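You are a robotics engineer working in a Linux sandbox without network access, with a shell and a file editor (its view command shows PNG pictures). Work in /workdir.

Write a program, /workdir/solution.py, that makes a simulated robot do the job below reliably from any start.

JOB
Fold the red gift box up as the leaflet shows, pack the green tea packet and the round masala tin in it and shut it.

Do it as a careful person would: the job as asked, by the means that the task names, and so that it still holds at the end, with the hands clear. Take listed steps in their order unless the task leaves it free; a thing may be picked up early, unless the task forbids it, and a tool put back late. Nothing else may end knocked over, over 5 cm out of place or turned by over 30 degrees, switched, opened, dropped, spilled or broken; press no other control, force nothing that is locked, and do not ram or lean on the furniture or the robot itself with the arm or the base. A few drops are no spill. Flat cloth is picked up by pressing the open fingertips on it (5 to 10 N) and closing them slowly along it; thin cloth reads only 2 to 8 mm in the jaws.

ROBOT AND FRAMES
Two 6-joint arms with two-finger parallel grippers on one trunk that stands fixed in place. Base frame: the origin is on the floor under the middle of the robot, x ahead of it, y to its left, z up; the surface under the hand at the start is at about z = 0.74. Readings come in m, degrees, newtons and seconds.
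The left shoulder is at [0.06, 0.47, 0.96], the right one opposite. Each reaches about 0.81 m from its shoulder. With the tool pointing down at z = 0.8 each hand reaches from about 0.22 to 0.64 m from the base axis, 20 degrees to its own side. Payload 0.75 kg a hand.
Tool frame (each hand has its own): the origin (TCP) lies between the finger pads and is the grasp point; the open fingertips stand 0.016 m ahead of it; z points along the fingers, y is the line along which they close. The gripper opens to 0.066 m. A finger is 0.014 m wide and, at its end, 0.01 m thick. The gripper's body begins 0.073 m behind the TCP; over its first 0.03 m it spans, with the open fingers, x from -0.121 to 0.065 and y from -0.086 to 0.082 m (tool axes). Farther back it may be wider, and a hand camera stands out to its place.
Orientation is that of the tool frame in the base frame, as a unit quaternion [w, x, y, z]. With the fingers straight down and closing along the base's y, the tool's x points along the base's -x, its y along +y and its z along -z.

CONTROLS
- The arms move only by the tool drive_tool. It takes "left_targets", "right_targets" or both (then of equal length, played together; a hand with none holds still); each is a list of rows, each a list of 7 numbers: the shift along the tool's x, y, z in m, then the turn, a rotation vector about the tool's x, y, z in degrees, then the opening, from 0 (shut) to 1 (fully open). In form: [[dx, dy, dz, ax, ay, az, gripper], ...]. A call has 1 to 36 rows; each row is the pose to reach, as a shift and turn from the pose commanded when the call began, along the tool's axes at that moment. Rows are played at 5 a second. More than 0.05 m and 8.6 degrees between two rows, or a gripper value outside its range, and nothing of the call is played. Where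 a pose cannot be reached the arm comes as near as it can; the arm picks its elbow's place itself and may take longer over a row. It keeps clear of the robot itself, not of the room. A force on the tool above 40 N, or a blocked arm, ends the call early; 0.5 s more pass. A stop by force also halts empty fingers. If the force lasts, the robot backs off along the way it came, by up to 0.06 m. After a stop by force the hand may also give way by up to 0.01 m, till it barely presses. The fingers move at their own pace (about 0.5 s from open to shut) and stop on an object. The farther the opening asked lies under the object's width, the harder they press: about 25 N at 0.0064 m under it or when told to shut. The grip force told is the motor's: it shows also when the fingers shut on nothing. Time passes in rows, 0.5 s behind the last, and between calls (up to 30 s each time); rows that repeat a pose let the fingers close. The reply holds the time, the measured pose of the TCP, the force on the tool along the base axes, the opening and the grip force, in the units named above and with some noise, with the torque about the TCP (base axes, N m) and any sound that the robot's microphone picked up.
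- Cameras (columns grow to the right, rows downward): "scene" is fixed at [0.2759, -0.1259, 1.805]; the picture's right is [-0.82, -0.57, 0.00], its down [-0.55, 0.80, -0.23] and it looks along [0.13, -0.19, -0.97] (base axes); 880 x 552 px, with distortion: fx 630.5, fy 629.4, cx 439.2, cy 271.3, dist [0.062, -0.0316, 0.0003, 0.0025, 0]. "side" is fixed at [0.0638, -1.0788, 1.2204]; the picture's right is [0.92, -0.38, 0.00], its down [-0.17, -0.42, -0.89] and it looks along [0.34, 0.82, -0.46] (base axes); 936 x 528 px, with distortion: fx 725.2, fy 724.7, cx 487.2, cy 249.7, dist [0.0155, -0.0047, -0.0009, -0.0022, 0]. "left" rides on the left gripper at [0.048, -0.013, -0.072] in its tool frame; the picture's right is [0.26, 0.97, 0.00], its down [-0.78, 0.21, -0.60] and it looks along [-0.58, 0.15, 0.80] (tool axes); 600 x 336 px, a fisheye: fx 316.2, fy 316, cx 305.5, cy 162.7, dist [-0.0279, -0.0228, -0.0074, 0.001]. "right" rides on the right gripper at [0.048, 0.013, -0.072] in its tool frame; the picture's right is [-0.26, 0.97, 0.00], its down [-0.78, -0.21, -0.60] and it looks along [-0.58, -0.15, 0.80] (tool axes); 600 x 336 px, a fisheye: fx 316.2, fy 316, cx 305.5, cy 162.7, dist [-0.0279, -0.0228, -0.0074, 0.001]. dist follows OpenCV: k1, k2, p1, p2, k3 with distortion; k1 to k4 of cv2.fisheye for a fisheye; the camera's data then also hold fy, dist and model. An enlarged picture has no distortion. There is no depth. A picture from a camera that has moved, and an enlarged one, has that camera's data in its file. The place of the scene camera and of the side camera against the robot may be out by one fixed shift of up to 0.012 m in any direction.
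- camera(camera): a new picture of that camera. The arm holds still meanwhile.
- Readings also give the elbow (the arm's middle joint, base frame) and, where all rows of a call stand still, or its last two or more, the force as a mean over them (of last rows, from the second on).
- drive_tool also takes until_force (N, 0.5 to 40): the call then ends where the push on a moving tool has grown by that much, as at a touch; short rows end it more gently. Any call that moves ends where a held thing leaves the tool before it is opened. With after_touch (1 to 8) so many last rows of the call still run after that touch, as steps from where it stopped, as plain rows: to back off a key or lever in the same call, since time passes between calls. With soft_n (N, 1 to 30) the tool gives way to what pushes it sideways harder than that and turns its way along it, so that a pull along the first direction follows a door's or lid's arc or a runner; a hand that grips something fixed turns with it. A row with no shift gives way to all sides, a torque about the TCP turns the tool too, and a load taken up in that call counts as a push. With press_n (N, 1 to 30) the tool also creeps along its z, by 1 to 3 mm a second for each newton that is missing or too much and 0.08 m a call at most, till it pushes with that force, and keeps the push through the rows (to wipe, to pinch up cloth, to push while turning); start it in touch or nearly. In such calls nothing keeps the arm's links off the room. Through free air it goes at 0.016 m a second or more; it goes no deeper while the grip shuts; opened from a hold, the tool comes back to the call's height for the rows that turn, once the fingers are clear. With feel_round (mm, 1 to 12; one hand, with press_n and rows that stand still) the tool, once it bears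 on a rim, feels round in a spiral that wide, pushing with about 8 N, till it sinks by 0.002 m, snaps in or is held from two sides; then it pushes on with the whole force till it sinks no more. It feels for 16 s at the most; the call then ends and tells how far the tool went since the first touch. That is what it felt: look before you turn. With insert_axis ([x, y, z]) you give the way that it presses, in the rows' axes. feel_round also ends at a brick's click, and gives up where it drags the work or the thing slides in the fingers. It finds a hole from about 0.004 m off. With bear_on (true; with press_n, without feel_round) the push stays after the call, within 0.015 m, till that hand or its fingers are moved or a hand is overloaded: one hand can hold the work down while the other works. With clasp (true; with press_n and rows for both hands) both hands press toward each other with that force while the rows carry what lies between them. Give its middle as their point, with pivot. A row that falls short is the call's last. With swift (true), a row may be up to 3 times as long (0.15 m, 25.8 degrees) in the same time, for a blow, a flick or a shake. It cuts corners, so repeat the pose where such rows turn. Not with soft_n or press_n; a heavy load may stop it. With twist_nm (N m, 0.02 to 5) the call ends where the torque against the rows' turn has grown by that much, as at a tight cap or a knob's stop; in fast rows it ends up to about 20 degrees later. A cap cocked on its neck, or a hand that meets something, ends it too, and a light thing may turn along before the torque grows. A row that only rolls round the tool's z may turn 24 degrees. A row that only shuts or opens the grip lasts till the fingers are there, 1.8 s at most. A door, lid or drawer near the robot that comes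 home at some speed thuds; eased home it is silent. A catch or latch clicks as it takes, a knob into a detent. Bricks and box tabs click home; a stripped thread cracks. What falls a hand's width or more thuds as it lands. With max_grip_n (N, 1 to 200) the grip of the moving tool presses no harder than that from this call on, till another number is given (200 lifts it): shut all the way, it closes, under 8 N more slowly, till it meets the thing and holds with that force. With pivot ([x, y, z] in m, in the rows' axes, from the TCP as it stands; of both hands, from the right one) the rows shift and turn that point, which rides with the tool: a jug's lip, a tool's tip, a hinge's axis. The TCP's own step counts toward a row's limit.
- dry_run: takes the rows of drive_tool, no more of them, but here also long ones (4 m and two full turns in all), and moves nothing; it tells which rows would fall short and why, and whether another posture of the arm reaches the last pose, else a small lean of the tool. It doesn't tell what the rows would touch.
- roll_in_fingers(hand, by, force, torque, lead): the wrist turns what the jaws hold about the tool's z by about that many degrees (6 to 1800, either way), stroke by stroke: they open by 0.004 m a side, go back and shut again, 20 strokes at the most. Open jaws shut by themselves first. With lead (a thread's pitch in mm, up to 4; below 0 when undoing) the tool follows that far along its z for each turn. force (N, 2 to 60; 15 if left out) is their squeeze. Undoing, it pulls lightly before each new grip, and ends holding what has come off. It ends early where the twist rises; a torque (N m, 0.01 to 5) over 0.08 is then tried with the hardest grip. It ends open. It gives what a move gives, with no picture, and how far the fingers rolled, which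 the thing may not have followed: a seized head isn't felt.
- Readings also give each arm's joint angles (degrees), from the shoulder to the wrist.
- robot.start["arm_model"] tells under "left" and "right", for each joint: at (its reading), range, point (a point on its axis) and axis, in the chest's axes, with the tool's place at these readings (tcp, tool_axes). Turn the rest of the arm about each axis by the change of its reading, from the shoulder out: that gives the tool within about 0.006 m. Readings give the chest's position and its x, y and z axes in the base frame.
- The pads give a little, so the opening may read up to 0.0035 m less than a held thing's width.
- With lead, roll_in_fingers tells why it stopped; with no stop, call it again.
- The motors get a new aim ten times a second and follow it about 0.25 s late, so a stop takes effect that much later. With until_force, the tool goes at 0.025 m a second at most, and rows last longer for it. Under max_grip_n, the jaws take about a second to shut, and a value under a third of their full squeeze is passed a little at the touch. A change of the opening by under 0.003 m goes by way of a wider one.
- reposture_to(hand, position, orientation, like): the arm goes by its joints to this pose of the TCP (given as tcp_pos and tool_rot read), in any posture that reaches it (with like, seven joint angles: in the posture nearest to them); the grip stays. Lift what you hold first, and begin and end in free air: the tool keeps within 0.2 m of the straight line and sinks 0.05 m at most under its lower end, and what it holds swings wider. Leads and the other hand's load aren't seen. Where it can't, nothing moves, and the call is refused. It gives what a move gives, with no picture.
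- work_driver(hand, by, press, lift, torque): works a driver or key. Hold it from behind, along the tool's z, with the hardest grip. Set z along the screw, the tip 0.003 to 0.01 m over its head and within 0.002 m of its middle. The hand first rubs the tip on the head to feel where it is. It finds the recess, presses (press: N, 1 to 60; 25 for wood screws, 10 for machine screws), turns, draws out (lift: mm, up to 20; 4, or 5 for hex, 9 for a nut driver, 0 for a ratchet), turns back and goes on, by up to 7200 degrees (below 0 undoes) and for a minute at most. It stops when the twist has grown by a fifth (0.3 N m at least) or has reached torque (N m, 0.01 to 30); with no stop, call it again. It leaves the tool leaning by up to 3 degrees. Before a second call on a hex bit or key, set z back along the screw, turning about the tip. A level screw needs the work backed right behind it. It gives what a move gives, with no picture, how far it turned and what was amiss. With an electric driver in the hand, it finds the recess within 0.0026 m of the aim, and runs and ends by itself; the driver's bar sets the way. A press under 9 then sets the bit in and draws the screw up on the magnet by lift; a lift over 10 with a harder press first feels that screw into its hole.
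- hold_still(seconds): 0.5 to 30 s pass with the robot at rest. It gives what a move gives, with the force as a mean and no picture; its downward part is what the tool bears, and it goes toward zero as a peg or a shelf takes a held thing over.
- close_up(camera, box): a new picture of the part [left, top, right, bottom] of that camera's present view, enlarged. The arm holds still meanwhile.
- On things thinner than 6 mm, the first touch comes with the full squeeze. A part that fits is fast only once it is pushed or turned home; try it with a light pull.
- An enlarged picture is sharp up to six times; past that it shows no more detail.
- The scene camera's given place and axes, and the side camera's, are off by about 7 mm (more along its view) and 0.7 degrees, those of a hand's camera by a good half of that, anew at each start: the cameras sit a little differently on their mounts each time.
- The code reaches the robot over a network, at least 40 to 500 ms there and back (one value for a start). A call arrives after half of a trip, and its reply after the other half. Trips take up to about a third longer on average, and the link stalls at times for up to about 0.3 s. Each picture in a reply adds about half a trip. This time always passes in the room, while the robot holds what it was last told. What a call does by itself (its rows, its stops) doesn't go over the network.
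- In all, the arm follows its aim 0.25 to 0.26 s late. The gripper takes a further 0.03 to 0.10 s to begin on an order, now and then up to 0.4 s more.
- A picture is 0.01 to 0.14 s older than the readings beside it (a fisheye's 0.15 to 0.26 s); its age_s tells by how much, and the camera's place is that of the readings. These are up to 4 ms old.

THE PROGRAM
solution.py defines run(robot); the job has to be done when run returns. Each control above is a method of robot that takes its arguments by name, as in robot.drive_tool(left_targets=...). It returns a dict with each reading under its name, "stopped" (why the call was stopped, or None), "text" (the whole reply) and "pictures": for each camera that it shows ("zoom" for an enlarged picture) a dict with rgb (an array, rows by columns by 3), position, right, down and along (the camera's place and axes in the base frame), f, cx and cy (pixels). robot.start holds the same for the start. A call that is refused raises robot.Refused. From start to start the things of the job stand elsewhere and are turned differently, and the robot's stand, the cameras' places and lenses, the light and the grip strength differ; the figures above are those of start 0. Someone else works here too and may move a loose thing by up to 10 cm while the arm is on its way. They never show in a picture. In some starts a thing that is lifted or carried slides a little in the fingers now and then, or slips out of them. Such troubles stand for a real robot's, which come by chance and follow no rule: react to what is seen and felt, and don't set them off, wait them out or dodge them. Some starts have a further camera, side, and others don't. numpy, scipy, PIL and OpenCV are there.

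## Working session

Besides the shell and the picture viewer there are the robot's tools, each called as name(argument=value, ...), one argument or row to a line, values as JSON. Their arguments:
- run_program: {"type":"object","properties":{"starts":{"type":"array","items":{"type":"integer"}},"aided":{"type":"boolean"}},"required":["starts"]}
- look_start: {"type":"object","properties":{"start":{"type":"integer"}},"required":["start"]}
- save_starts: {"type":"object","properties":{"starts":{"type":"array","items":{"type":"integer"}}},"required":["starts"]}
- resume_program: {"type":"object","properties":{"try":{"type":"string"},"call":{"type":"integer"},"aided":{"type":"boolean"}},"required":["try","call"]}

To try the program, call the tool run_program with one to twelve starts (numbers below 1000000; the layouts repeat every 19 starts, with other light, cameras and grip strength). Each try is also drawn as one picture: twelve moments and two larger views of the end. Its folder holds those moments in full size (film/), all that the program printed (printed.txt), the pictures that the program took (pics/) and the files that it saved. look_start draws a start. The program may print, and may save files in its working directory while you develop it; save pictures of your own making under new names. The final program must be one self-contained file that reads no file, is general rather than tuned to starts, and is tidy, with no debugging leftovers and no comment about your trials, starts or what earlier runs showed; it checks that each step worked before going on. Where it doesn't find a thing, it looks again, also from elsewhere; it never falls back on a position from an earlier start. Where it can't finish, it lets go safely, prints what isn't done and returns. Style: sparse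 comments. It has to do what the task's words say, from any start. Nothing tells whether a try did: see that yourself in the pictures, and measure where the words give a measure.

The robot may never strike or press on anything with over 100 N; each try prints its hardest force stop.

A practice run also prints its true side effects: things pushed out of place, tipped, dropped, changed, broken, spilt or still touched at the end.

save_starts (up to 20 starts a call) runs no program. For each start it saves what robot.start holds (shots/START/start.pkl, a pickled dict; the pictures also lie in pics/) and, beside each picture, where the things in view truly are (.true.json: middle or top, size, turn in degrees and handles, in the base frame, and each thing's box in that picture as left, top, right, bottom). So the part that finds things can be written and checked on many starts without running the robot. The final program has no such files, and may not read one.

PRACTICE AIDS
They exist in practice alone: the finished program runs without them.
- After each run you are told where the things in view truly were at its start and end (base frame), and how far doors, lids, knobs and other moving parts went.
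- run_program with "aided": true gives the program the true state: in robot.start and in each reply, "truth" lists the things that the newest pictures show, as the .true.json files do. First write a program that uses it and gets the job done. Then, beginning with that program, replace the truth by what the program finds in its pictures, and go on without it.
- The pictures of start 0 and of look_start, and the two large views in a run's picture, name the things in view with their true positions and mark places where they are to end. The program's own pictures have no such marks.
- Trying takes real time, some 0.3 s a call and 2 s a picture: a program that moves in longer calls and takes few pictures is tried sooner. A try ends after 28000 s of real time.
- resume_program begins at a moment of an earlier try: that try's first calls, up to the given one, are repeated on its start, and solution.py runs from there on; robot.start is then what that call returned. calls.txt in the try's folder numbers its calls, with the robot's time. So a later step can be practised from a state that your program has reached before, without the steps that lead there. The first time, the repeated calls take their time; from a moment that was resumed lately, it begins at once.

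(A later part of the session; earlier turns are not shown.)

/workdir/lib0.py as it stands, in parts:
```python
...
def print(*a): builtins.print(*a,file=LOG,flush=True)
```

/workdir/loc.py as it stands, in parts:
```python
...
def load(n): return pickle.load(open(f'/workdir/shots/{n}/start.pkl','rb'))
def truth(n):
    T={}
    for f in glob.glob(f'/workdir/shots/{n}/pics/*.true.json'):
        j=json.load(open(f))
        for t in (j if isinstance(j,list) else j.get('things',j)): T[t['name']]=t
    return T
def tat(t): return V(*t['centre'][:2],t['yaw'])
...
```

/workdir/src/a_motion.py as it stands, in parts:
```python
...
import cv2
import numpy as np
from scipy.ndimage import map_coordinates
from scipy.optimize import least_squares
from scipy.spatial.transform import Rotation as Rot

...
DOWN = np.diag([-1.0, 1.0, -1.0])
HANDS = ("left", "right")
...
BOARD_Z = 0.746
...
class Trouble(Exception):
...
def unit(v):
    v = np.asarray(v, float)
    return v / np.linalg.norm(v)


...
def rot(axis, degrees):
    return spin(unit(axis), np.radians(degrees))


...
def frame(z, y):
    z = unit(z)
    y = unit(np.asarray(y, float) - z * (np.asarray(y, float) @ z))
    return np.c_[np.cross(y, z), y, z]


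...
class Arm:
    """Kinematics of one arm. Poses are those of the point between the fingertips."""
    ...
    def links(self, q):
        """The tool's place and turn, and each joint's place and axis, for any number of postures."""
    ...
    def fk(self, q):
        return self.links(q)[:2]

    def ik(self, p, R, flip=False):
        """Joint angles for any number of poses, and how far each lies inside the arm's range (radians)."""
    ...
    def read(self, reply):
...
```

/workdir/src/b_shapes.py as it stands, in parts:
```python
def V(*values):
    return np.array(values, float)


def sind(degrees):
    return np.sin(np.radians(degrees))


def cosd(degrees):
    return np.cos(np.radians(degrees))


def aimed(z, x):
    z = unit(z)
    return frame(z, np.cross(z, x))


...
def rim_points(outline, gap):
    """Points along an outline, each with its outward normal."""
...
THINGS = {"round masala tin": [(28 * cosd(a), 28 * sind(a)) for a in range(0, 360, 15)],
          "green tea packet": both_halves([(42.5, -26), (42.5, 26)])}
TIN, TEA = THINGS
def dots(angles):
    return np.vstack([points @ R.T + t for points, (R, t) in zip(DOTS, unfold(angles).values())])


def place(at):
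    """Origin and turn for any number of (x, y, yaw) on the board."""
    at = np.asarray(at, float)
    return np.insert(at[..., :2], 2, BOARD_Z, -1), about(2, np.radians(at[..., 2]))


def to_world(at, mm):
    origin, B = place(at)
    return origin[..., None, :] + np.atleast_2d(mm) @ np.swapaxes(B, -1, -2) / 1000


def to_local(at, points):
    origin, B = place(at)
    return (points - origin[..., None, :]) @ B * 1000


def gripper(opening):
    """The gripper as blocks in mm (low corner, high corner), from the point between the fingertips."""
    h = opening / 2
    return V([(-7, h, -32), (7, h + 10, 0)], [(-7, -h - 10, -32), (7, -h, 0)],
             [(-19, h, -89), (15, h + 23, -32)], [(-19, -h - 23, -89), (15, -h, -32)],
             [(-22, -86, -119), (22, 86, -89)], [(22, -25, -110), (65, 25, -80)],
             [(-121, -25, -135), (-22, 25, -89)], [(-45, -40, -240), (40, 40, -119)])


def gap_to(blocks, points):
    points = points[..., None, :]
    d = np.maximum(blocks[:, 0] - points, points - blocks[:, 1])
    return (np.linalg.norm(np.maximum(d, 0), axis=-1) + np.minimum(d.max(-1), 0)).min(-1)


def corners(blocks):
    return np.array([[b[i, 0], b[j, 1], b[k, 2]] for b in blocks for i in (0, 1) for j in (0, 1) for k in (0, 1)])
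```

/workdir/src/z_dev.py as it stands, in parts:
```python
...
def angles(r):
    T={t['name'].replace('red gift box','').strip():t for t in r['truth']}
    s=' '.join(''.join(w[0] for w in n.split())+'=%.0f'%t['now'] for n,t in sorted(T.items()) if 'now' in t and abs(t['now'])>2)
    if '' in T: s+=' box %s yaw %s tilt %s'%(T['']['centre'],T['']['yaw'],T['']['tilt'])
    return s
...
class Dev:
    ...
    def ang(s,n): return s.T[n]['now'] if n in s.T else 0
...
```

```bash
cd /workdir && python3 - <<'E'
s=open('src/b_shapes.py').read()
a=s.index("def gripper"); b=s.index("def gap_to")
s=s[:a]+'''def gripper(opening, load=False):
    """The gripper as blocks in mm (low corner, high corner), from the point between the fingertips."""
    h = opening / 2
    return V([(-7, h, -32), (7, h + 10, 0)], [(-7, -h - 10, -32), (7, -h, 0)],
             [(-19, h, -89), (15, h + 23, -32)], [(-19, -h - 23, -89), (15, -h, -32)],
             [(-22, -86, -119), (22, 86, -89)], [(22, -25, -110), (65, 25, -80)],
             [(-121, -25, -135), (-22, 25, -89)], [(-45, -40, -240), (40, 40, -119)],
             *[[(-60, -h, -25), (60, h, 15)]] * load)


'''+s[b:]
open('src/b_shapes.py','w').write(s)
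E
cat > src/d_paths.py <<'E'


# Waypoints are (place in mm, orientation, opening in mm, push in N) in the box's frame. s = 1 is its right side.

def raised(point, mm):
    return (point[0] + mm * Z, *point[1:3], 0)


def backed(point, mm):
    return (point[0] - mm * point[1][:, 2], *point[1:3], 0)


def opened(point, *openings):
    return [(*point[:2], g, point[3]) for g in openings]


def pushed(point, *pushes):
    return [(*point[:3], n) for n in pushes]


class Flap:
    """A flat flap to raise: one fingertip pins the card behind its crease, the other hooks its edge, and the tool leans."""

    def __init__(self, hinge, out, length, tool_x, lean=46):
        self.hinge, self.out, self.length, self.lean = V(*hinge, 2), out, length, lean
        self.axis, self.R = np.cross(out, Z), aimed(-Z, tool_x)

    def pose(self, inset, lean, width, push=0, up=0, grip=None):
        S = rot(self.axis, lean)
        return (self.hinge - self.out * (inset + 10) + S @ self.out * (width / 2 + 10) + up * Z, S @ self.R, width if grip is None else grip, push)

    def path(self):
        return [self.pose(5, 0, 66, up=45), self.pose(5, 0, 66), self.pose(5, self.lean, 48)]


def front_flaps():
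    return [Flap((x, -56), -Y, 57.5, sign * X) for x in (40, -40) for sign in (1, -1)]


def ear_flaps(s):
    return [Flap((s * 83.3, 79), s * X, 52, sign * Y) for sign in (-1, 1)]


def inner_flap(s):
    return Flap((s * 148.7, 0), s * X, 56.6, Y, 42)


def on_front(x, sign, angle, opening=0, push=0, tool=None, r=35, off=0):
    """A pinch on the front wall, r from its crease; the tool may stand at another angle than the wall."""
    z = -V(0, -cosd(tool or angle), sind(tool or angle))
    return (V(x, -56, 1) + r * V(0, -cosd(angle), sind(angle)) + off * np.cross(X, z), aimed(z, sign * X), opening, push)


def front_wall_path(x, sign, angle):
    tool = max(62, angle)
    p, R, _, _ = on_front(x, sign, angle, tool=tool, r=46)
    p, across = p + 11 * R[:, 2], np.cross(X, R[:, 2]) * min((tool - angle) / 4, 6)
    entry = (p + across, R, 36, 0)
    skewed = on_front(x, sign, 148, 7, 4, 139, off=2.5)
    return {"enter": [backed(entry, 45), entry],
            "shut": opened((p, R, 0, 0), 24, 12, 0, 0, 0),
            "bend": [on_front(x, sign, a, 0, 2) for a in np.linspace(tool, 137, 14)] + [on_front(x, sign, 137, 7, 3, off=2.5)] + [skewed] * 3,
            "ease": [on_front(x, sign, 137, 7, 1, off=2.5)] + [on_front(x, sign, a, 0, 1) for a in range(132, 86, -5)],
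            "leave": opened(on_front(x, sign, 86), 0, 10, 25, 36, 36) + [on_front(x, sign, 86, 36, r=85)]}


def on_back_ear(s, wall, ear, opening=0, push=0):
    t = V(0, cosd(wall), sind(wall))
    e = cosd(ear) * s * X + sind(ear) * np.cross(X, t)
    return (V(s * 83.3, 56, 1) + 33 * t + 29 * e, aimed(-cosd(30) * e - sind(30) * t, -t), opening, push)


def back_wall_path(s, wall, ear):
    turns = V(0, 15, 30, 60, 80, 95, 115, 134, 142, 146)
    ears = V(56, 52, 45, 25, 5, -5, -12, -20, -26, -28)
    if wall < 20:
        R = on_back_ear(s, 0, 56)[1]
        p, across = V(s * (83.3 + 40 * cosd(ear)), 95, 1 + 40 * sind(ear)) + 10 * R[:, 2], V(-s * sind(56), 0, cosd(56))
        entry = (p + 5 * across, R, 28, 0)
        shut = [(p + off * across, R, g, n) for off, g, n in ((2, 20, 0), (1, 12, 0), (1, 0, 0), (2, 0, 0), (3, 0, 0))]
        shut += pushed(on_back_ear(s, 0, 56), 2, 2) + opened(on_back_ear(s, 0, 56), 6, 6, 0, 0, 0)
    else:
        entry = on_back_ear(s, wall, ear, 30)
        shut = opened(entry, 20, 10, 0, 0, 0)
    free = on_back_ear(s, 86, 0)
    return {"enter": [backed(entry, 42), entry],
            "shut": shut,
            "bend": [on_back_ear(s, w, e, 0, 1 if w < 140 else 4) for w, e in zip(turns, ears) if w > wall + 5],
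            "ease": [on_back_ear(s, w, e) for w, e in ((134, -20), (115, -12), (95, -5))] + [free],
            "leave": opened(free, 20, 36, 36) + [backed(opened(free, 36)[0], 50)]}


def back_ear_path(s):
    t, z = V(0, cosd(84), sind(84)), -V(s * sind(54) * cosd(15), -sind(54) * sind(15), cosd(54))
    R = aimed(z, -Z)
    tips = V((-7, -10, 0), (-7, 10, 0), (7, -10, 0), (7, 10, 0)) @ R.T

    def behind(ear, height, r=42):
        e, n = cosd(ear) * s * X + sind(ear) * np.cross(X, t), sind(ear) * s * X - cosd(ear) * np.cross(X, t)
        return (V(s * 83.3, 56, 1) + r * e + height * t + n * (1 - (tips @ n).min()), R, 0, 0)

    sweep = ((0, 17, 40), (20, 17, 40), (38, 18, 40), (55, 18, 40), (72, 19, 40), (90, 19, 40), (115, 18, 41), (137, 16, 43), (144, 15, 44))
    return {"enter": [backed(behind(-18, 20), 45), behind(-18, 16)],
            "bend": [behind(*w) for w in sweep],
            "ease": [behind(*w) for w in ((120, 14), (100, 12), (85, 11), (60, 11))],
            "leave": [backed(behind(60, 11), 70)]}


def front_ear_path(s, start=-4):
    def pinch(ear, wall=85, opening=0):
        t = V(0, -cosd(wall), sind(wall))
        e = cosd(ear) * s * X + sind(ear) * np.cross(t, X)
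        return (V(s * 83.3, -56, 1) + 38 * e + 30 * t, aimed(-t, e), opening, 0)

    entry = pinch(start, 86, 30)
    return {"enter": [backed(entry, 42), entry],
            "shut": opened(entry, 15, 0, 0, 0),
            "bend": [pinch(a) for a in np.linspace(start, 152, 11)[1:]],
            "ease": [pinch(130), pinch(110), pinch(95, 86), pinch(88, 88), pinch(88, 88)],
            "leave": opened(pinch(88, 88), 8, 16, 24, 24) + [backed(pinch(88, 88, 24), 42)]}


def by_side(s, x, z, lean=0, opening=0, push=0, y=-12):
    w = V(-s * sind(lean), 0, -cosd(lean))
    return (V(s * x, y, z), aimed(w, Y), opening, push * w)


def raise_side_path(s, outer, bend):
    """Shut fingers push the side's free edge up, then break the crease of its rim."""
    def at_edge(outer, bend):
        a = outer + bend
        x, z = V(86, 1) + sum(r * V(cosd(b), sind(b)) for r, b in ((57.9, outer), (4.8, outer + 0.28 * bend), (1, a - 90), (56.6 - 12 * (a > 90), a)))
        return by_side(s, x + 10, max(z - 12 * (a <= 90), 3))

    def corner(x, z, lean=35):
        return by_side(s, x + 10 * cosd(lean), z - 10 * sind(lean), lean)

    x = abs(at_edge(outer, bend)[0][0])
    crease = ((132, 20), (128, 25), (121, 35), (111, 43), (99, 48), (87, 50), (86, 58), (85, 66), (82, 71), (79, 69))
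    return {"enter": [by_side(s, x + 10, 45), by_side(s, x + 10, 11)],
            "raise": [by_side(s, x + 8, 3), by_side(s, x, 3), by_side(s, x - 3, 3)]
            + [at_edge(*w) for w in ((5, 30), (10, 34), (20, 38), (32, 40), (48, 42), (62, 42), (75, 42))],
            "ease": [at_edge(60, 38), at_edge(40, 34), corner(175, 70, 15), corner(165, 30), corner(150, 18)],
            "crease": [corner(*w) for w in crease] + [by_side(s, 86.5, 62.5, 35, push=6), by_side(s, 84.5, 61.5, 20, push=10)] + [by_side(s, 83, 60, push=14)] * 2,
            "leave": [by_side(s, 85, 66), by_side(s, 100, 90, 10), by_side(s, 115, 97, 10, 30), by_side(s, 141, 85, 28, 66)]}


def roll_side_path(s):
    """One finger rolls the inner wall over while the other backs the outer wall; then both squeeze."""
    def inner(x, z, lean, opening=66):
        return by_side(s, x + opening / 2 * cosd(lean), z - opening / 2 * sind(lean), lean, opening)

    def between(x, z, lean, outer=88.5):
        return inner(x, z, lean, (outer - x) / cosd(lean))

    over = ((62, 66, 28, 102), (58, 65, 28, 93), (52, 63, 28), (48, 50, 14), (50, 35, 0), (53, 22, 0, 88), (58, 14, 0, 88), (64, 11, 0, 87), (68, 11, 0, 87))
    return {"enter": [inner(112, 100, 28)],
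            "roll": [inner(110, 80, 28), inner(102, 68, 28), inner(82, 69, 28), inner(62, 67, 28)] + [between(*w) for w in over],
            "squeeze": [by_side(s, 83.6 - max(g - 7, 0) / 2, 11, 0, g) for g in (14, 10, 6, 0, 0, 0, 0, 0)],
            "leave": opened(by_side(s, 83.6, 12), 12, 24, 24) + [by_side(s, 83.6, 82, 0, 24)]}


def press_side_path(s):
    top = by_side(s, 83.6, 60, y=-5)
    return {"enter": [raised(top, 24), raised(top, 6)],
            "press": pushed(top, 0, 0, 6, 6, 12, 12, 18, 18, 24, 24, 24),
            "leave": [*pushed(top, 12, 0), raised(top, 30)]}


def pin_path(s):
    """Open fingertips press the flat side wall on the board."""
    z = V(-s * sind(40), 0, -cosd(40))
    point = (V(s * 115, 0, 6.5), aimed(z, -Z), 66, 0)
    return {"enter": [raised(backed(point, 40), 20), raised(point, 8)],
            "hold": pushed(point, 0, 0, 7, 14, 14),
            "leave": [point, raised(point, 15), raised(backed(point, 50), 30)]}


def clamp_path(s, tilt=50):
    """The fingers pinch the front wall from the side and press it on the board."""
    point = (V(s * 27, -57, 41), aimed(V(-s * sind(tilt), 0, -cosd(tilt)), -Z), 30, 0)
    return {"enter": [raised(point, 45), point],
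            "hold": opened(point, 15, 0, 0, 0, 0) + [(*point[:2], 0, n) for n in (5, 10, 10)],
            "leave": opened(point, 0, 15, 30, 30) + [raised(point, 45)]}


def flat_handles():
    return [(V(x, y, 2), aimed(-Z, V(cosd(a), sind(a), 0)), 66, 0) for x, y in ((0, 40), (0, 150), (100, 0), (-100, 0)) for a in (0, 90, 180, 270)]


def wall_handles(angle):
    S = rot(X, 90 - angle)
    return [(V(s * 28, -56, 1) + S @ V(0, 0, 37), S @ aimed(V(-s * sind(tilt), 0, -cosd(tilt)), sign * X), 30, 0)
            for tilt in (0, 28) for s in (1, -1) for sign in (1, -1)]


def lid_offset(angles, height):
    """How far the open lid lies behind the back crease at this height."""
    back = angles["back"]
    return 58 * cosd(back) + (height - 58) * cosd(back + angles.get("lid", 0))


def wing_path(s, offset=0):
    z = V(-s * sind(60), 0, -cosd(60))

    def sweep(wing, brace=None):
        y = 56 + offset
        c = V(s * (81.2 + 38 * cosd(wing)), y - 38 * sind(wing), 112) + V(s * sind(wing), cosd(wing), 0) * (1 + 5 * abs(cosd(wing)))
        opening = 50 if brace is None else y + brace - c[1] - 5
        return (c + (5 + opening / 2) * Y, aimed(z, -Z), opening, 0)

    return {"enter": [backed(sweep(-20), 40), sweep(-20)],
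            "bend": [sweep(w) for w in range(0, 111, 11)] + [sweep(122, 10), sweep(135, 4), sweep(146, 1), sweep(158, 1), sweep(158, 1)],
            "ease": [sweep(135, 4), sweep(110), sweep(90), sweep(75)],
            "leave": [backed(sweep(75), 50)]}


def upright(angle):
    return V(0, cosd(angle), sind(angle))


def tuck_crease(back, lid):
    return V(0, 56, 1) + 58 * upright(back) + 109 * upright(back + lid)


def tuck_path(sign, back=90, lid=0, start=0):
    def pinch(tuck, opening=0, push=0):
        t = upright(back + lid + tuck)
        return (tuck_crease(back, lid) + 30 * t, aimed(-t, sign * X), opening, -push * upright(back + lid))

    rest = pinch(48, 26)
    return {"enter": [backed(pinch(start, 30), 45), pinch(start, 30)],
            "shut": opened(pinch(start), 15, 0, 0, 0) + [pinch(start, 0, 4)],
            "bend": [pinch(a, 0, 4) for a in np.linspace(start, 88, 10)[1:]],
            "ease": [pinch(a, 0, 2) for a in (78, 68, 58, 48)],
            "leave": opened(rest, 8, 20, 26) + [backed(rest, 45)]}


def shut_path(sign, back=90, lid=0, tuck=47):
    """One finger lies on the lid and the other keeps the tuck bent, till the tuck is inside the front wall."""
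    def fold(tuck, r, gap):
        a = back + lid
        c, m = tuck_crease(back, lid), upright(a + 90)
        finger = c + r * upright(a + tuck) + upright(a + tuck - 90)
        opening = (finger - c) @ m + 1 + gap
        return (finger - m * opening / 2, aimed(-upright(a), sign * X), opening, 0)

    def carry(turn, lean, opening, r):
        a = max(90 + turn, back + lid)
        c = tuck_crease(back, a - back) - r * upright(a) + upright(a - 90)
        return (c + upright(a - lean + 90) * opening / 2, aimed(-upright(a - lean), sign * X), opening, 0)

    down = ((0, 0, 31, 10), (10, 7, 31, 14), (20, 14, 31, 18), (26, 15, 27.5, 21), (32, 16, 24, 24), (38, 17, 24, 25), (48, 19, 24, 26), (58, 21, 24, 27), (70, 23, 24, 28))
    flat = ((72, 38, 28, 27), (74, 56, 42, 26), (76, 76, 62, 25), (83, 83, 62, 25), (90, 90, 62, 25))
    end = carry(*flat[-1])
    return {"enter": [backed(fold(tuck, 40, 12), 35), backed(fold(tuck, 40, 12), 5)],
            "fold": [fold(a, r, gap) for a, r, gap in ((60, 37, 12), (75, 34, 12), (90, 32, 12), (100, 31, 10)) if a > tuck],
            "carry": [carry(*w) for w in down],
            "press": [carry(*w) for w in flat] + pushed(end, 5, 5),
            "leave": [end, raised(end, 60)]}


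def pick_path(name, turn, lean):
    """In the thing's frame. The tool's x points along turn and its body leans the other way."""
    ahead = V(cosd(turn), sind(turn), 0)
    point = (ahead * (-16 if name == TEA else 0) + (3 + 7 * sind(lean)) * Z, aimed(ahead * sind(lean) - Z * cosd(lean), ahead), 66, 0)
    return {"enter": [raised(point, 60), point], "leave": [raised(point, 80)]}


def pack_path(name, lean):
    x, y, opening = (-23, -12, 58) if name == TEA else (14, 16, 63)
    point = (V(x, y, 6 + 7 * sind(lean)), aimed(Y * sind(lean) - Z * cosd(lean), Y), opening, 0)
    above = backed(point, 85)
    return {"enter": [raised(above, 10), backed(point, 25)], "lower": [point], "leave": [backed(point, 25), above]}


def nudge_path(x, y, lean=14):
    """Shut fingers push the tin from x to the right side of the box."""
    R = aimed(Y * sind(lean) - Z * cosd(lean), Y)
    start, end = ((V(u - 38, y, 9), R, 0, 0) for u in (x - 8, 42))
    return {"enter": [backed(start, 75), start], "push": [end], "leave": [(end[0] - 6 * X, *end[1:]), backed((end[0] - 6 * X, *end[1:]), 75)]}


def key_poses(path):
    """A thinned list of a path's waypoints that still bounds it."""
    if isinstance(path, dict):
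        path = [point for leg in path.values() for point in leg]
    keys = path[:1]
    for point in path[1:]:
        if all(np.linalg.norm(point[0] - k[0]) > 28 or np.trace(point[1] @ k[1].T) < 1 + 2 * cosd(9) for k in keys):
            keys.append(point)
    return keys
E
cat > src/e_room.py <<'E'


class Room:
    """What stands round the robot: the board, the leaflet behind it, the loose things, and the robot's own trunk."""

    def __init__(self, arms):
        self.arms, self.board, self.things = arms, None, {}

    def thing_points(self, without=None):
        points = [to_world(at, np.insert(np.vstack([rim_points(THINGS[name], 25)[:, :2], THINGS[name][::3]] if name == TEA else THINGS[name][::3]), 2, 17, 1))
                  for name, at in self.things.items() if name != without]
        return np.vstack([V(9, 9, 9), *points])

    def off_board(self, points):
        """By how many mm the farthest of the points lies beyond the board's edge."""
        return (np.abs(to_local(self.board, points.reshape(-1, 3))[:, :2]) - (420, 210)).max(-1).reshape(points.shape[:-1]).max(-1)

    def open_air(self, points):
        """Distance in mm from the trunk, the shoulders and the leaflet."""
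        x, y, z = np.moveaxis(points * 1000, -1, 0)
        gap = np.minimum(np.maximum(x - 180, np.abs(z - 822) - 48), np.maximum(np.hypot(x - 60, np.abs(y) - 470) - 105, np.abs(z - 950) - 130))
        if self.board is not None:
            across = to_local(self.board, points.reshape(-1, 3))[:, 1].reshape(x.shape)
            gap = np.minimum(gap, 222 + 0.5 * (z - 746) - across)
        return np.minimum(gap, 600 - y).min(-1)

    def clearance(self, arm, q, blocks, points):
        """For postures q: the least gap in mm from hand and forearm to the room and to points, and the hand's corners."""
        p, R, joints, _ = arm.links(q)
        hand = p[..., None, :] + corners(blocks) @ np.swapaxes(R, -1, -2) / 1000
        gap = np.minimum(self.open_air(hand), gap_to(blocks, (points - p[..., None, :]) @ R * 1000).min(-1))
        wrist = joints[..., 4, :] - arm.shoulder
        return np.minimum(np.minimum(gap, forearm_gap(joints, points)), 1000 * np.hypot(wrist[..., 0], wrist[..., 1]) - 175), hand

    def margin(self, hand, path, stations, tall=None, without=None, continuous=False):
        """For each station and each bend of the wrist, how many degrees the path keeps from the arm's limits."""
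        arm, keys = self.arms[hand], key_poses(path)
        P, R = to_world(stations, np.array([k[0] for k in keys])), place(stations)[1][..., None, :, :] @ np.array([k[1] for k in keys])
        blocks, low, result = gripper(max(k[2] for k in keys)), [k[0][2] < 7 for k in keys], []
        for flip in (False, True):
            q, room = arm.ik(P, R, flip)
            room = np.degrees(np.minimum(room, np.abs(q[..., 4]) - 0.15).min(-1))
            room[np.ptp(q, axis=-2).max(-1) > 4.4] = -9
            if continuous:
                room[(np.abs(np.diff(q, axis=-3)).max((-1, -2, -3)) > 1)] = -9
            ok = room > 0
            if ok.any():
                gap, outline = self.clearance(arm, q[ok], blocks, self.thing_points(without))
                if tall is not None:
                    gap = np.minimum(gap, forearm_gap(arm.links(q[ok])[2], to_world(stations[ok], tall)[:, None]) - 10)
                if any(low) and without is None:
                    gap[:, 0] = np.minimum(gap[:, 0], 4 - self.off_board(outline[:, low, :16].reshape(len(gap), -1, 3)))
                room[ok] = np.minimum(room[ok], (gap.min(-1) - 8) / 1.5)
            result.append(room)
        return np.stack(result, -1)

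    def standing(self, stations, angles, overhang):
        """By how many mm the box at these stations keeps clear; its base may jut out over the board's edge by overhang."""
        points = dots(angles)
        outer = points[ConvexHull(points + 0.01 * np.sin(np.arange(points.size)).reshape(-1, 3)).vertices]
        gap = np.minimum(self.open_air(to_world(stations, outer)), overhang - self.off_board(to_world(stations, V((86, 56, 0), (-86, 56, 0), (86, -56, 0), (-86, -56, 0)))))
        ok = gap > 0
        near = cKDTree(points[points[:, 2] < 30, :2]).query(to_local(stations[ok], self.thing_points())[..., :2], distance_upper_bound=60)[0]
        gap[ok] = np.minimum(gap[ok], near.min(-1) - 20)
        return gap

    def route(self, hand, goal, blocks, points):
        """Postures that lead from the arm's aim to goal, clear of points. The wrist flips only between two of them."""
        arm = self.arms[hand]
        ends = [arm.aim, goal]
        nodes = list(ends)
        for q in ends:
            p, R = arm.fk(q)
            outward = unit((arm.shoulder - p) * (1, 1, 0)) + 0.6 * X
            for shift in (0.05 * Z, 0.12 * Z, 0.22 * Z, -0.1 * R[:, 2], 0.06 * Z + 0.12 * outward, 0.18 * Z + 0.12 * outward):
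                nodes += [n for n, room in [arm.ik(p + shift, R, q[4] < 0)] if room > 0.02]
        for x, y, z, tilt in ((0.3, 0.42, 1.0, 0), (0.34, 0.33, 1.1, 40), (0.36, 0.45, 1.05, 40), (0.36, 0.15, 1.12, 45)):
            p = V(x, y * np.sign(arm.shoulder[1]), z)
            R = rot(np.cross(p - arm.shoulder, Z), tilt) @ DOWN
            nodes += [n for n, room in (arm.ik(p, R, flip) for flip in (False, True)) if room > 0.02]

        def gaps(q):
            gap, outline = self.clearance(arm, q, blocks, points)
            return np.minimum(gap, (outline[..., 2].min(-1) - BOARD_Z) * 1000)

        allowed, tips = gaps(np.array(ends)) - 3, arm.fk(np.array(ends))[0]

        def lack(a, b):
            q = np.linspace(a, b, int(length(a, b) / 0.06) + 3)
            if a[4] * b[4] < 0:
                return np.max(45 - gaps(q))
            away = np.linalg.norm(arm.fk(q)[0][:, None] - tips, axis=-1)
            return np.max(np.minimum((allowed + 250 * away).min(1), 22) - gaps(q))

        def length(a, b):
            return np.abs((a - b) * (2, 2, 2, 1, 1, 1)).max()

        queue, reached = [(0, 0, True, [0])], set()
        while queue:
            cost, worst, checked, trail = heapq.heappop(queue)
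            if trail[-1] in reached:
                continue
            if not checked:
                short = max(lack(nodes[trail[-2]], nodes[trail[-1]]), 0)
                heapq.heappush(queue, (cost + 0.7 * short, max(worst, short), True, trail))
            elif trail[-1] == 1:
                if worst > 20:
                    break
                return [nodes[i] for i in trail]
            else:
                reached.add(trail[-1])
                for i in set(range(len(nodes))) - reached:
                    heapq.heappush(queue, (cost + 0.1 + length(nodes[trail[-1]], nodes[i]), worst, False, trail + [i]))
        raise Trouble("the %s hand has no free way" % hand)


def forearm_gap(joints, points):
    a, d = joints[..., 2:3, :], joints[..., 4:5, :] - joints[..., 2:3, :]
    t = np.clip(((points - a) * d).sum(-1) / (d * d).sum(-1), 0, 1)
    return 1000 * np.linalg.norm(points - a - t[..., None] * d, axis=-1).min(-1) - 40


def turn_between(a, b):
    return (b - a + 180) % 360 - 180


def distance(a, b):
    """Between places of the box, in mm, with a degree counted as 2.5 mm."""
    return np.hypot(1000 * np.linalg.norm((a - b)[..., :2], axis=-1), 2.5 * turn_between(a[..., 2], b[..., 2]))


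STATIONS = np.stack(np.meshgrid(np.arange(0.24, 0.6, 0.015), np.arange(-0.5, 0.25, 0.02), np.arange(-180, 180, 7.5)), -1).reshape(-1, 3)


def tall_points(angles):
    points = dots(angles)
    return points[points[:, 2] > 150][::2] if points[:, 2].max() > 160 else None


def team_margin(room, team, stations, angles):
    """A team is a list of (hand, paths); each hand must be able to follow one of its paths."""
    worst, tall = np.full(len(stations), 99.0), tall_points(angles)
    for hand, paths in team:
        ok = worst > 0
        if ok.any():
            worst[ok] = np.minimum(worst[ok], np.max([room.margin(hand, path, stations[ok], tall).max(-1) for path in paths], 0))
    return worst


def slides(room, start, goals, angles, handles, hands):
    """For each goal the best way to slide the box there in one grip, as (margin, hand, handle, stations)."""
    t = np.linspace(0, 1, 15)[:, None]
    turn = turn_between(start[2], goals[:, 2])
    sway = place(room.board)[1][:, :2].T * (1, 1, 0)
    ways = np.stack([start + (np.c_[goals[:, :2] - start[:2], turn - around * 360 * np.sign(turn)])[:, None] * t + np.sin(np.pi * t) ** 0.6 * (V(*bend) @ sway)
                     for around in (0, 1) for bend in ((0, 0), (0, -0.05), (0, 0.04), (0.07, 0), (-0.07, 0), (0.07, -0.05), (0.07, 0.04))], 1)
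    allowed = min(room.standing(start[None], angles, 25)[0] - 1, 0)
    clear = room.standing(ways.reshape(-1, 3), angles, 25).reshape(ways.shape[:-1])
    goal, way = np.nonzero((clear > allowed).all(-1))
    best = [(0, None, None, None)] * len(goals)
    for hand in hands if len(goal) else ():
        for handle in handles:
            margins = room.margin(hand, [handle, raised(handle, 45)], ways[goal, way], tall_points(angles), continuous=True).min(1).max(-1)
            for g, w, m in zip(goal, way, margins):
                score = np.minimum(m, 12) + 10 - 3 * (w >= 7) - 0.5 * (w % 7 > 0) - 4 * (hand == "left") - 6 * np.linalg.norm(handle[1][:2, 2])
                if m > 1.5 and score > best[g][0]:
                    best[g] = score, hand, handle, ways[g, w]
    return best


def plan_station(room, at, angles, teams, handles, near=None):
    """The index of a team and the slide that leads toward a good station for it; no slide if the box may stay."""
    stations = np.vstack([at, STATIONS[room.standing(STATIONS, angles, -3) > 0]])
    margins = np.array([team_margin(room, team, stations, angles) for team in teams])
    margin = margins.max(0)
    cost = 14 * np.maximum(9 - margin, 0) + 0.15 * distance(stations, at) + 70 + (0 if near is None else 0.8 * distance(stations, V(*near)))
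    cost[0] -= 70 if room.standing(at[None], angles, 12)[0] > -15 else -200
    order = [i for i in np.argsort(cost) if margin[i] > 1.5]
    goals = []
    for i in order:
        if len(goals) < 24 and all(distance(stations[i], stations[g]) > 18 + 2 * len(goals) for g in goals):
            goals.append(i)
    if not goals:
        raise Trouble("there is no place on the board where the hands reach the box")
    if goals[0] == 0:
        return margins[:, 0].argmax(), None
    direct = slides(room, at, stations[goals], angles, handles, HANDS)
    for i, (score, *slide) in zip(goals, direct):
        if i == 0 or score and cost[i] < cost[goals[0]] + 90:
            return margins[:, i].argmax(), None if i == 0 else slide
    stops = stations[1 + np.argsort(distance(stations[1:], at) + distance(stations[1:], stations[goals[0]]))[:2500:50]]
    for stop, (score, *slide) in zip(stops, slides(room, at, stops, angles, handles, HANDS)):
        if score and any(way[0] for way in slides(room, stop, stations[goals[:3]], angles, handles, HANDS)):
            return None, slide
    for i, (score, *slide) in zip(goals, direct):
        if i == 0 or score:
            return margins[:, i].argmax(), None if i == 0 else slide
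    raise Trouble("the box can't be slid to a place where the hands reach it")
E
sed -i 's/^from scipy.ndimage import map_coordinates$//; s/^from scipy.spatial.transform/from scipy.spatial import ConvexHull, cKDTree\nfrom scipy.spatial.transform/' src/a_motion.py && python3 - <<'E'
s=open('/workdir/src/a_motion.py').read().replace("import numpy as np\n\nfrom","import numpy as np\nfrom"); open('/workdir/src/a_motion.py','w').write(s)
E
cat > t10.py <<'E'
from loc import *
def mkroom(n):
    st=load(n); T=truth(n); T2=truth(n%19+19*(n<19)); T={**T2,**T}
    r=Room({h:Arm(st,h) for h in HANDS}); r.board=tat(T['grey work board']); r.things={k:tat(T[k]) for k in THINGS}
    return r,tat(T['red gift box'])
UP={'front':86,'back':85}
def ears(s): return {('front ear',s):88,('back ear',s):88,('inner',s):18}
def side(s): return {**ears(s),('outer',s):90,('rim',s):90,('inner',s):90}
if __name__=='__main__':
 for n in map(int,sys.argv[1:]):
    r,at=mkroom(n); print('LAYOUT',n,at)
    def stage(tag,ang,teams,near=None):
        global at
        t0=time.time(); s=''
        try:
            for k in range(3):
                h=flat_handles() if ang.get('back',0)<20 else wall_handles(87)
                team,sl=plan_station(r,at,ang,teams,h,near)
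                if sl is None: break
                at=sl[2][-1].copy(); s+=' [%s %s turn %.0f]'%(sl[0][0],sl[1][0].round(),sl[2][-1][2]-sl[2][0][2])
            print('  ',tag,team,at,'m %.0f'%team_margin(r,teams[team or 0],at[None],ang)[0],s,'%.0fs'%(time.time()-t0))
        except Trouble as e: print('  ',tag,'FAIL',e)
    stage('p1',{},[[('right',[f.path() for f in front_flaps()])]],(.38,-.135,-95))
    stage('front',{'front':34},[[('right',[front_wall_path(x,g,34) for x in (40,-40) for g in (1,-1)])]],(.35,-.15,-104))
    stage('back',{'front':86},[[('right',[f.path() for f in ear_flaps(s)]),('right',[back_wall_path(s,0,32)])] for s in (1,-1)],(.35,-.15,-104))
    E=lambda s: [('right',[inner_flap(s).path()]),('right',[back_ear_path(s)]),('right',[front_ear_path(s)])]
    Rl=lambda s: [('right',[raise_side_path(s,0,17)]),('right',[roll_side_path(s)])]
    stage('ears+',UP,[E(1)+[('left',[pin_path(-1)])]],(.36,-.145,-103))
    stage('side-',{**UP,**ears(1)},[E(-1)+Rl(-1)+[('left',[pin_path(1)])]],(.39,-.14,85))
    stage('roll+',{**UP,**ears(1),**side(-1)},[Rl(1)+[('left',[clamp_path(-1)])]],(.37,-.14,-98))
    A={**UP,**side(1),**side(-1)}; r.things={}
    W=lambda s: [[(h,[wing_path(s)]),(o,[clamp_path(-s)])] for h,o in (HANDS,HANDS[::-1])]
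    stage('wing-',A,W(-1)); stage('wing+',A,W(1))
    stage('shut',A,[[(h,[tuck_path(g) for g in (1,-1)]),(h,[shut_path(g) for g in (1,-1)])] for h in HANDS[1:]],(.41,-.14,-88))
E
timeout 550 python3 t10.py 16 13
```

```text
LAYOUT 16 [  0.384  -0.132 -90.   ]
   p1 0 [  0.384  -0.132 -90.   ] m 4  5s
   front 0 [   0.405   -0.14  -120.   ] m 11  [r [ 0. 40.  2.] turn -30] 15s
   back 0 [   0.345   -0.18  -105.   ] m 9  [r [ 0. 40.  2.] turn 15] 23s
   ears+ 0 [   0.405   -0.1   -112.5  ] m 10  [r [-28. -58.  38.] turn -8] 10s
   side- 0 [ 0.45 -0.02 60.  ] m 2  [r [-28. -58.  38.] turn 172] 5s
   roll+ 0 [  0.42  -0.16 -45.  ] m 7  [r [-28. -58.  38.] turn -105] 17s
   wing- 0 [  0.42  -0.16 -45.  ] m 8  6s
   wing+ 1 [  0.45  -0.18 -75.  ] m 9  [r [ 28. -58.  38.] turn -30] 12s
   shut 0 [  0.45  -0.18 -75.  ] m 7  6s
LAYOUT 13 [  0.417  -0.319 160.   ]
   p1 0 [  0.33  -0.3  232.5 ] m 11  [r [ 0. 40.  2.] turn 72] 7s
   front 0 [  0.33  -0.3  210.  ] m 21  [r [ 0. 40.  2.] turn -22] 6s
   back 0 [  0.285  -0.28  277.5  ] m 13  [r [ 0. 40.  2.] turn 68] 6s
   ears+ FAIL there is no place on the board where the hands reach the box
   side- FAIL the box can't be slid to a place where the hands reach it
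   roll+ FAIL the box can't be slid to a place where the hands reach it
   wing- FAIL the box can't be slid to a place where the hands reach it
   wing+ FAIL the box can't be slid to a place where the hands reach it
   shut FAIL the box can't be slid to a place where the hands reach it
```

```bash
cd /workdir && cat > t11.py <<'E'
from t10 import *
def why(r,hand,path,at,ang):
    arm=r.arms[hand]; keys=key_poses(path); at=V(*at); P=to_world(at,np.array([k[0] for k in keys])); R=place(at)[1]@np.array([k[1] for k in keys]); out=[]
    for flip in (0,1):
        q,room=arm.ik(P,R,flip)
        if room.min()<-.3: continue
        lim=np.degrees(np.minimum(q-arm.limits[:,0],arm.limits[:,1]-q)); j=np.unravel_index(lim.argmin(),lim.shape)
        p,R_,joints,_=arm.links(q); bl=gripper(max(k[2] for k in keys)); gap,hand_=r.clearance(arm,q,bl,r.thing_points()); w=joints[:,4]-arm.shoulder; t=tall_points(ang)
        low=[k[0][2]<7 for k in keys]
        out.append('f%d room %.0f (j%d@%d/%d) q5 %.0f air %.0f things %.0f wrist %.0f-%.0f fore %.0f board %.0f'%(flip,np.degrees(room.min()),j[1]+1,j[0],len(keys),np.degrees(np.abs(q[:,4]).min()),r.open_air(hand_).min(),gap_to(bl,(r.thing_points()-p[:,None])@R_*1000).min(),1000*np.hypot(w[:,0],w[:,1]).min(),1000*np.linalg.norm(w,axis=1).max(),forearm_gap(joints,to_world(at,t)).min() if t is not None else 99,r.off_board(hand_[low,:16].reshape(1,-1,3))[0] if any(low) else -99))
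    return ' | '.join(out)
if __name__=='__main__':
  r,at=mkroom(16); A=(.36,-.145,-103); B=(.39,-.14,85); C=(.41,-.14,-88); F={**UP,**side(1),**side(-1)}
  for tag,h,p,at,ang in [('p1','right',front_flaps()[0].path(),(.384,-.132,-90),{}),('front','right',front_wall_path(40,1,34),(.335,-.15,-105),{}),('front','right',front_wall_path(40,1,34),(.384,-.132,-90),{}),
    ('earp1','right',ear_flaps(1)[0].path(),(.341,-.151,-105),{}),('back','right',back_wall_path(1,0,32),(.341,-.151,-105),{})]+[x for s,S in ((1,A),(-1,B)) for x in (
    ('inner','right',inner_flap(s).path(),S,UP),('bear','right',back_ear_path(s),S,UP),('fear','right',front_ear_path(s),S,UP),('raise','right',raise_side_path(s,0,17),S,UP),('roll','right',roll_side_path(s),S,UP),('pin','left',pin_path(-s),S,UP),('clamp','left',clamp_path(-s),S,UP))]+[
    ('wing','right',wing_path(-1),B,F),('wing','right',wing_path(1),C,F),('tuck','right',tuck_path(1),C,F),('shut','right',shut_path(1),C,F)]:
    print(tag,why(r,h,p,at,ang))
E
python3 t11.py
```

```text
p1 f0 room 18 (j2@2/3) q5 39 air 34 things 264 wrist 383-512 fore 99 board -10 | f1 room -6 (j4@0/3) q5 39 air 34 things 264 wrist 383-512 fore 99 board -10
front f0 room 29 (j2@7/9) q5 39 air -39 things 297 wrist 340-449 fore 99 board -99 | f1 room -1 (j4@8/9) q5 39 air -39 things 297 wrist 340-449 fore 99 board -99
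front f0 room 17 (j2@7/9) q5 31 air -19 things 265 wrist 321-527 fore 99 board -99 | f1 room -2 (j4@8/9) q5 31 air -19 things 265 wrist 321-527 fore 99 board -99
earp1 f0 room 17 (j2@2/3) q5 39 air 139 things 302 wrist 380-520 fore 99 board -124 | f1 room -6 (j4@0/3) q5 39 air 139 things 302 wrist 380-520 fore 99 board -124
back f0 room 1 (j6@6/11) q5 41 air 23 things 455 wrist 218-434 fore 99 board -99 | f1 room 7 (j6@0/11) q5 41 air 23 things 455 wrist 218-434 fore 99 board -99
inner f0 room 31 (j2@2/3) q5 30 air 17 things 361 wrist 302-431 fore 33 board -57 | f1 room -6 (j4@0/3) q5 30 air 17 things 361 wrist 302-431 fore 33 board -57
bear f0 room -0 (j6@3/6) q5 47 air 26 things 409 wrist 192-282 fore 126 board -99 | f1 room 23 (j3@5/6) q5 47 air 26 things 409 wrist 192-282 fore 126 board -99
fear f0 room 2 (j6@11/13) q5 33 air -1 things 350 wrist 298-372 fore 81 board -99 | f1 room -4 (j4@12/13) q5 33 air -1 things 350 wrist 298-372 fore 81 board -99
raise f0 room 1 (j6@13/14) q5 27 air -5 things 377 wrist 225-373 fore 67 board -99 | f1 room -6 (j4@0/14) q5 27 air -5 things 377 wrist 225-373 fore 67 board -99
roll f0 room 2 (j6@0/6) q5 24 air 7 things 356 wrist 251-379 fore 54 board -99 | f1 room -6 (j4@4/6) q5 24 air 7 things 356 wrist 251-379 fore 54 board -99
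pin f0 room 18 (j2@1/2) q5 43 air 131 things 126 wrist 499-514 fore 150 board -99 | f1 room 18 (j2@1/2) q5 43 air 131 things 126 wrist 499-514 fore 150 board -99
clamp f0 room 19 (j2@1/2) q5 37 air 59 things 190 wrist 505-506 fore 132 board -99 | f1 room 19 (j2@1/2) q5 37 air 59 things 190 wrist 505-506 fore 132 board -99
inner f0 room 27 (j2@2/3) q5 35 air 128 things 355 wrist 350-457 fore 5 board -117 | f1 room -6 (j4@0/3) q5 35 air 128 things 355 wrist 350-457 fore 5 board -117
bear f0 room 8 (j6@1/6) q5 55 air 44 things 400 wrist 273-355 fore 135 board -99 | f1 room 33 (j2@4/6) q5 55 air 44 things 400 wrist 273-355 fore 135 board -99
fear f0 room 32 (j2@11/13) q5 53 air 160 things 345 wrist 427-475 fore 72 board -99 | f1 room -4 (j4@12/13) q5 53 air 160 things 345 wrist 427-475 fore 72 board -99
raise f0 room 43 (j2@7/14) q5 35 air 135 things 369 wrist 318-423 fore 67 board -99 | f1 room -6 (j4@0/14) q5 35 air 135 things 369 wrist 318-423 fore 67 board -99
roll f0 room 40 (j2@4/6) q5 35 air 138 things 348 wrist 333-426 fore 51 board -99 | f1 room -6 (j4@4/6) q5 35 air 138 things 348 wrist 333-426 fore 51 board -99
pin f0 room 20 (j2@1/2) q5 37 air 138 things 119 wrist 485-503 fore 139 board -99 | f1 room 20 (j2@1/2) q5 37 air 138 things 119 wrist 485-503 fore 139 board -99
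clamp f0 room 1 (j2@1/2) q5 47 air 178 things 186 wrist 585-586 fore 123 board -99 | f1 room 1 (j2@1/2) q5 47 air 178 things 186 wrist 585-586 fore 123 board -99
wing f0 room 17 (j6@1/6) q5 53 air 13 things 415 wrist 197-279 fore 135 board -99 | f1 room 24 (j3@0/6) q5 53 air 13 things 415 wrist 197-279 fore 135 board -99
wing f0 room 30 (j2@1/6) q5 62 air 140 things 413 wrist 411-467 fore 128 board -99 | f1 room 30 (j5@0/6) q5 62 air 140 things 413 wrist 411-467 fore 128 board -99
tuck f0 room 17 (j5@0/12) q5 44 air 13 things 273 wrist 361-579 fore 155 board -99 | f1 room -6 (j4@0/12) q5 44 air 13 things 273 wrist 361-579 fore 155 board -99
shut f0 room 24 (j5@0/11) q5 36 air 56 things 277 wrist 363-568 fore 112 board -99 | f1 room -6 (j4@0/11) q5 36 air 56 things 277 wrist 363-568 fore 112 board -99
```

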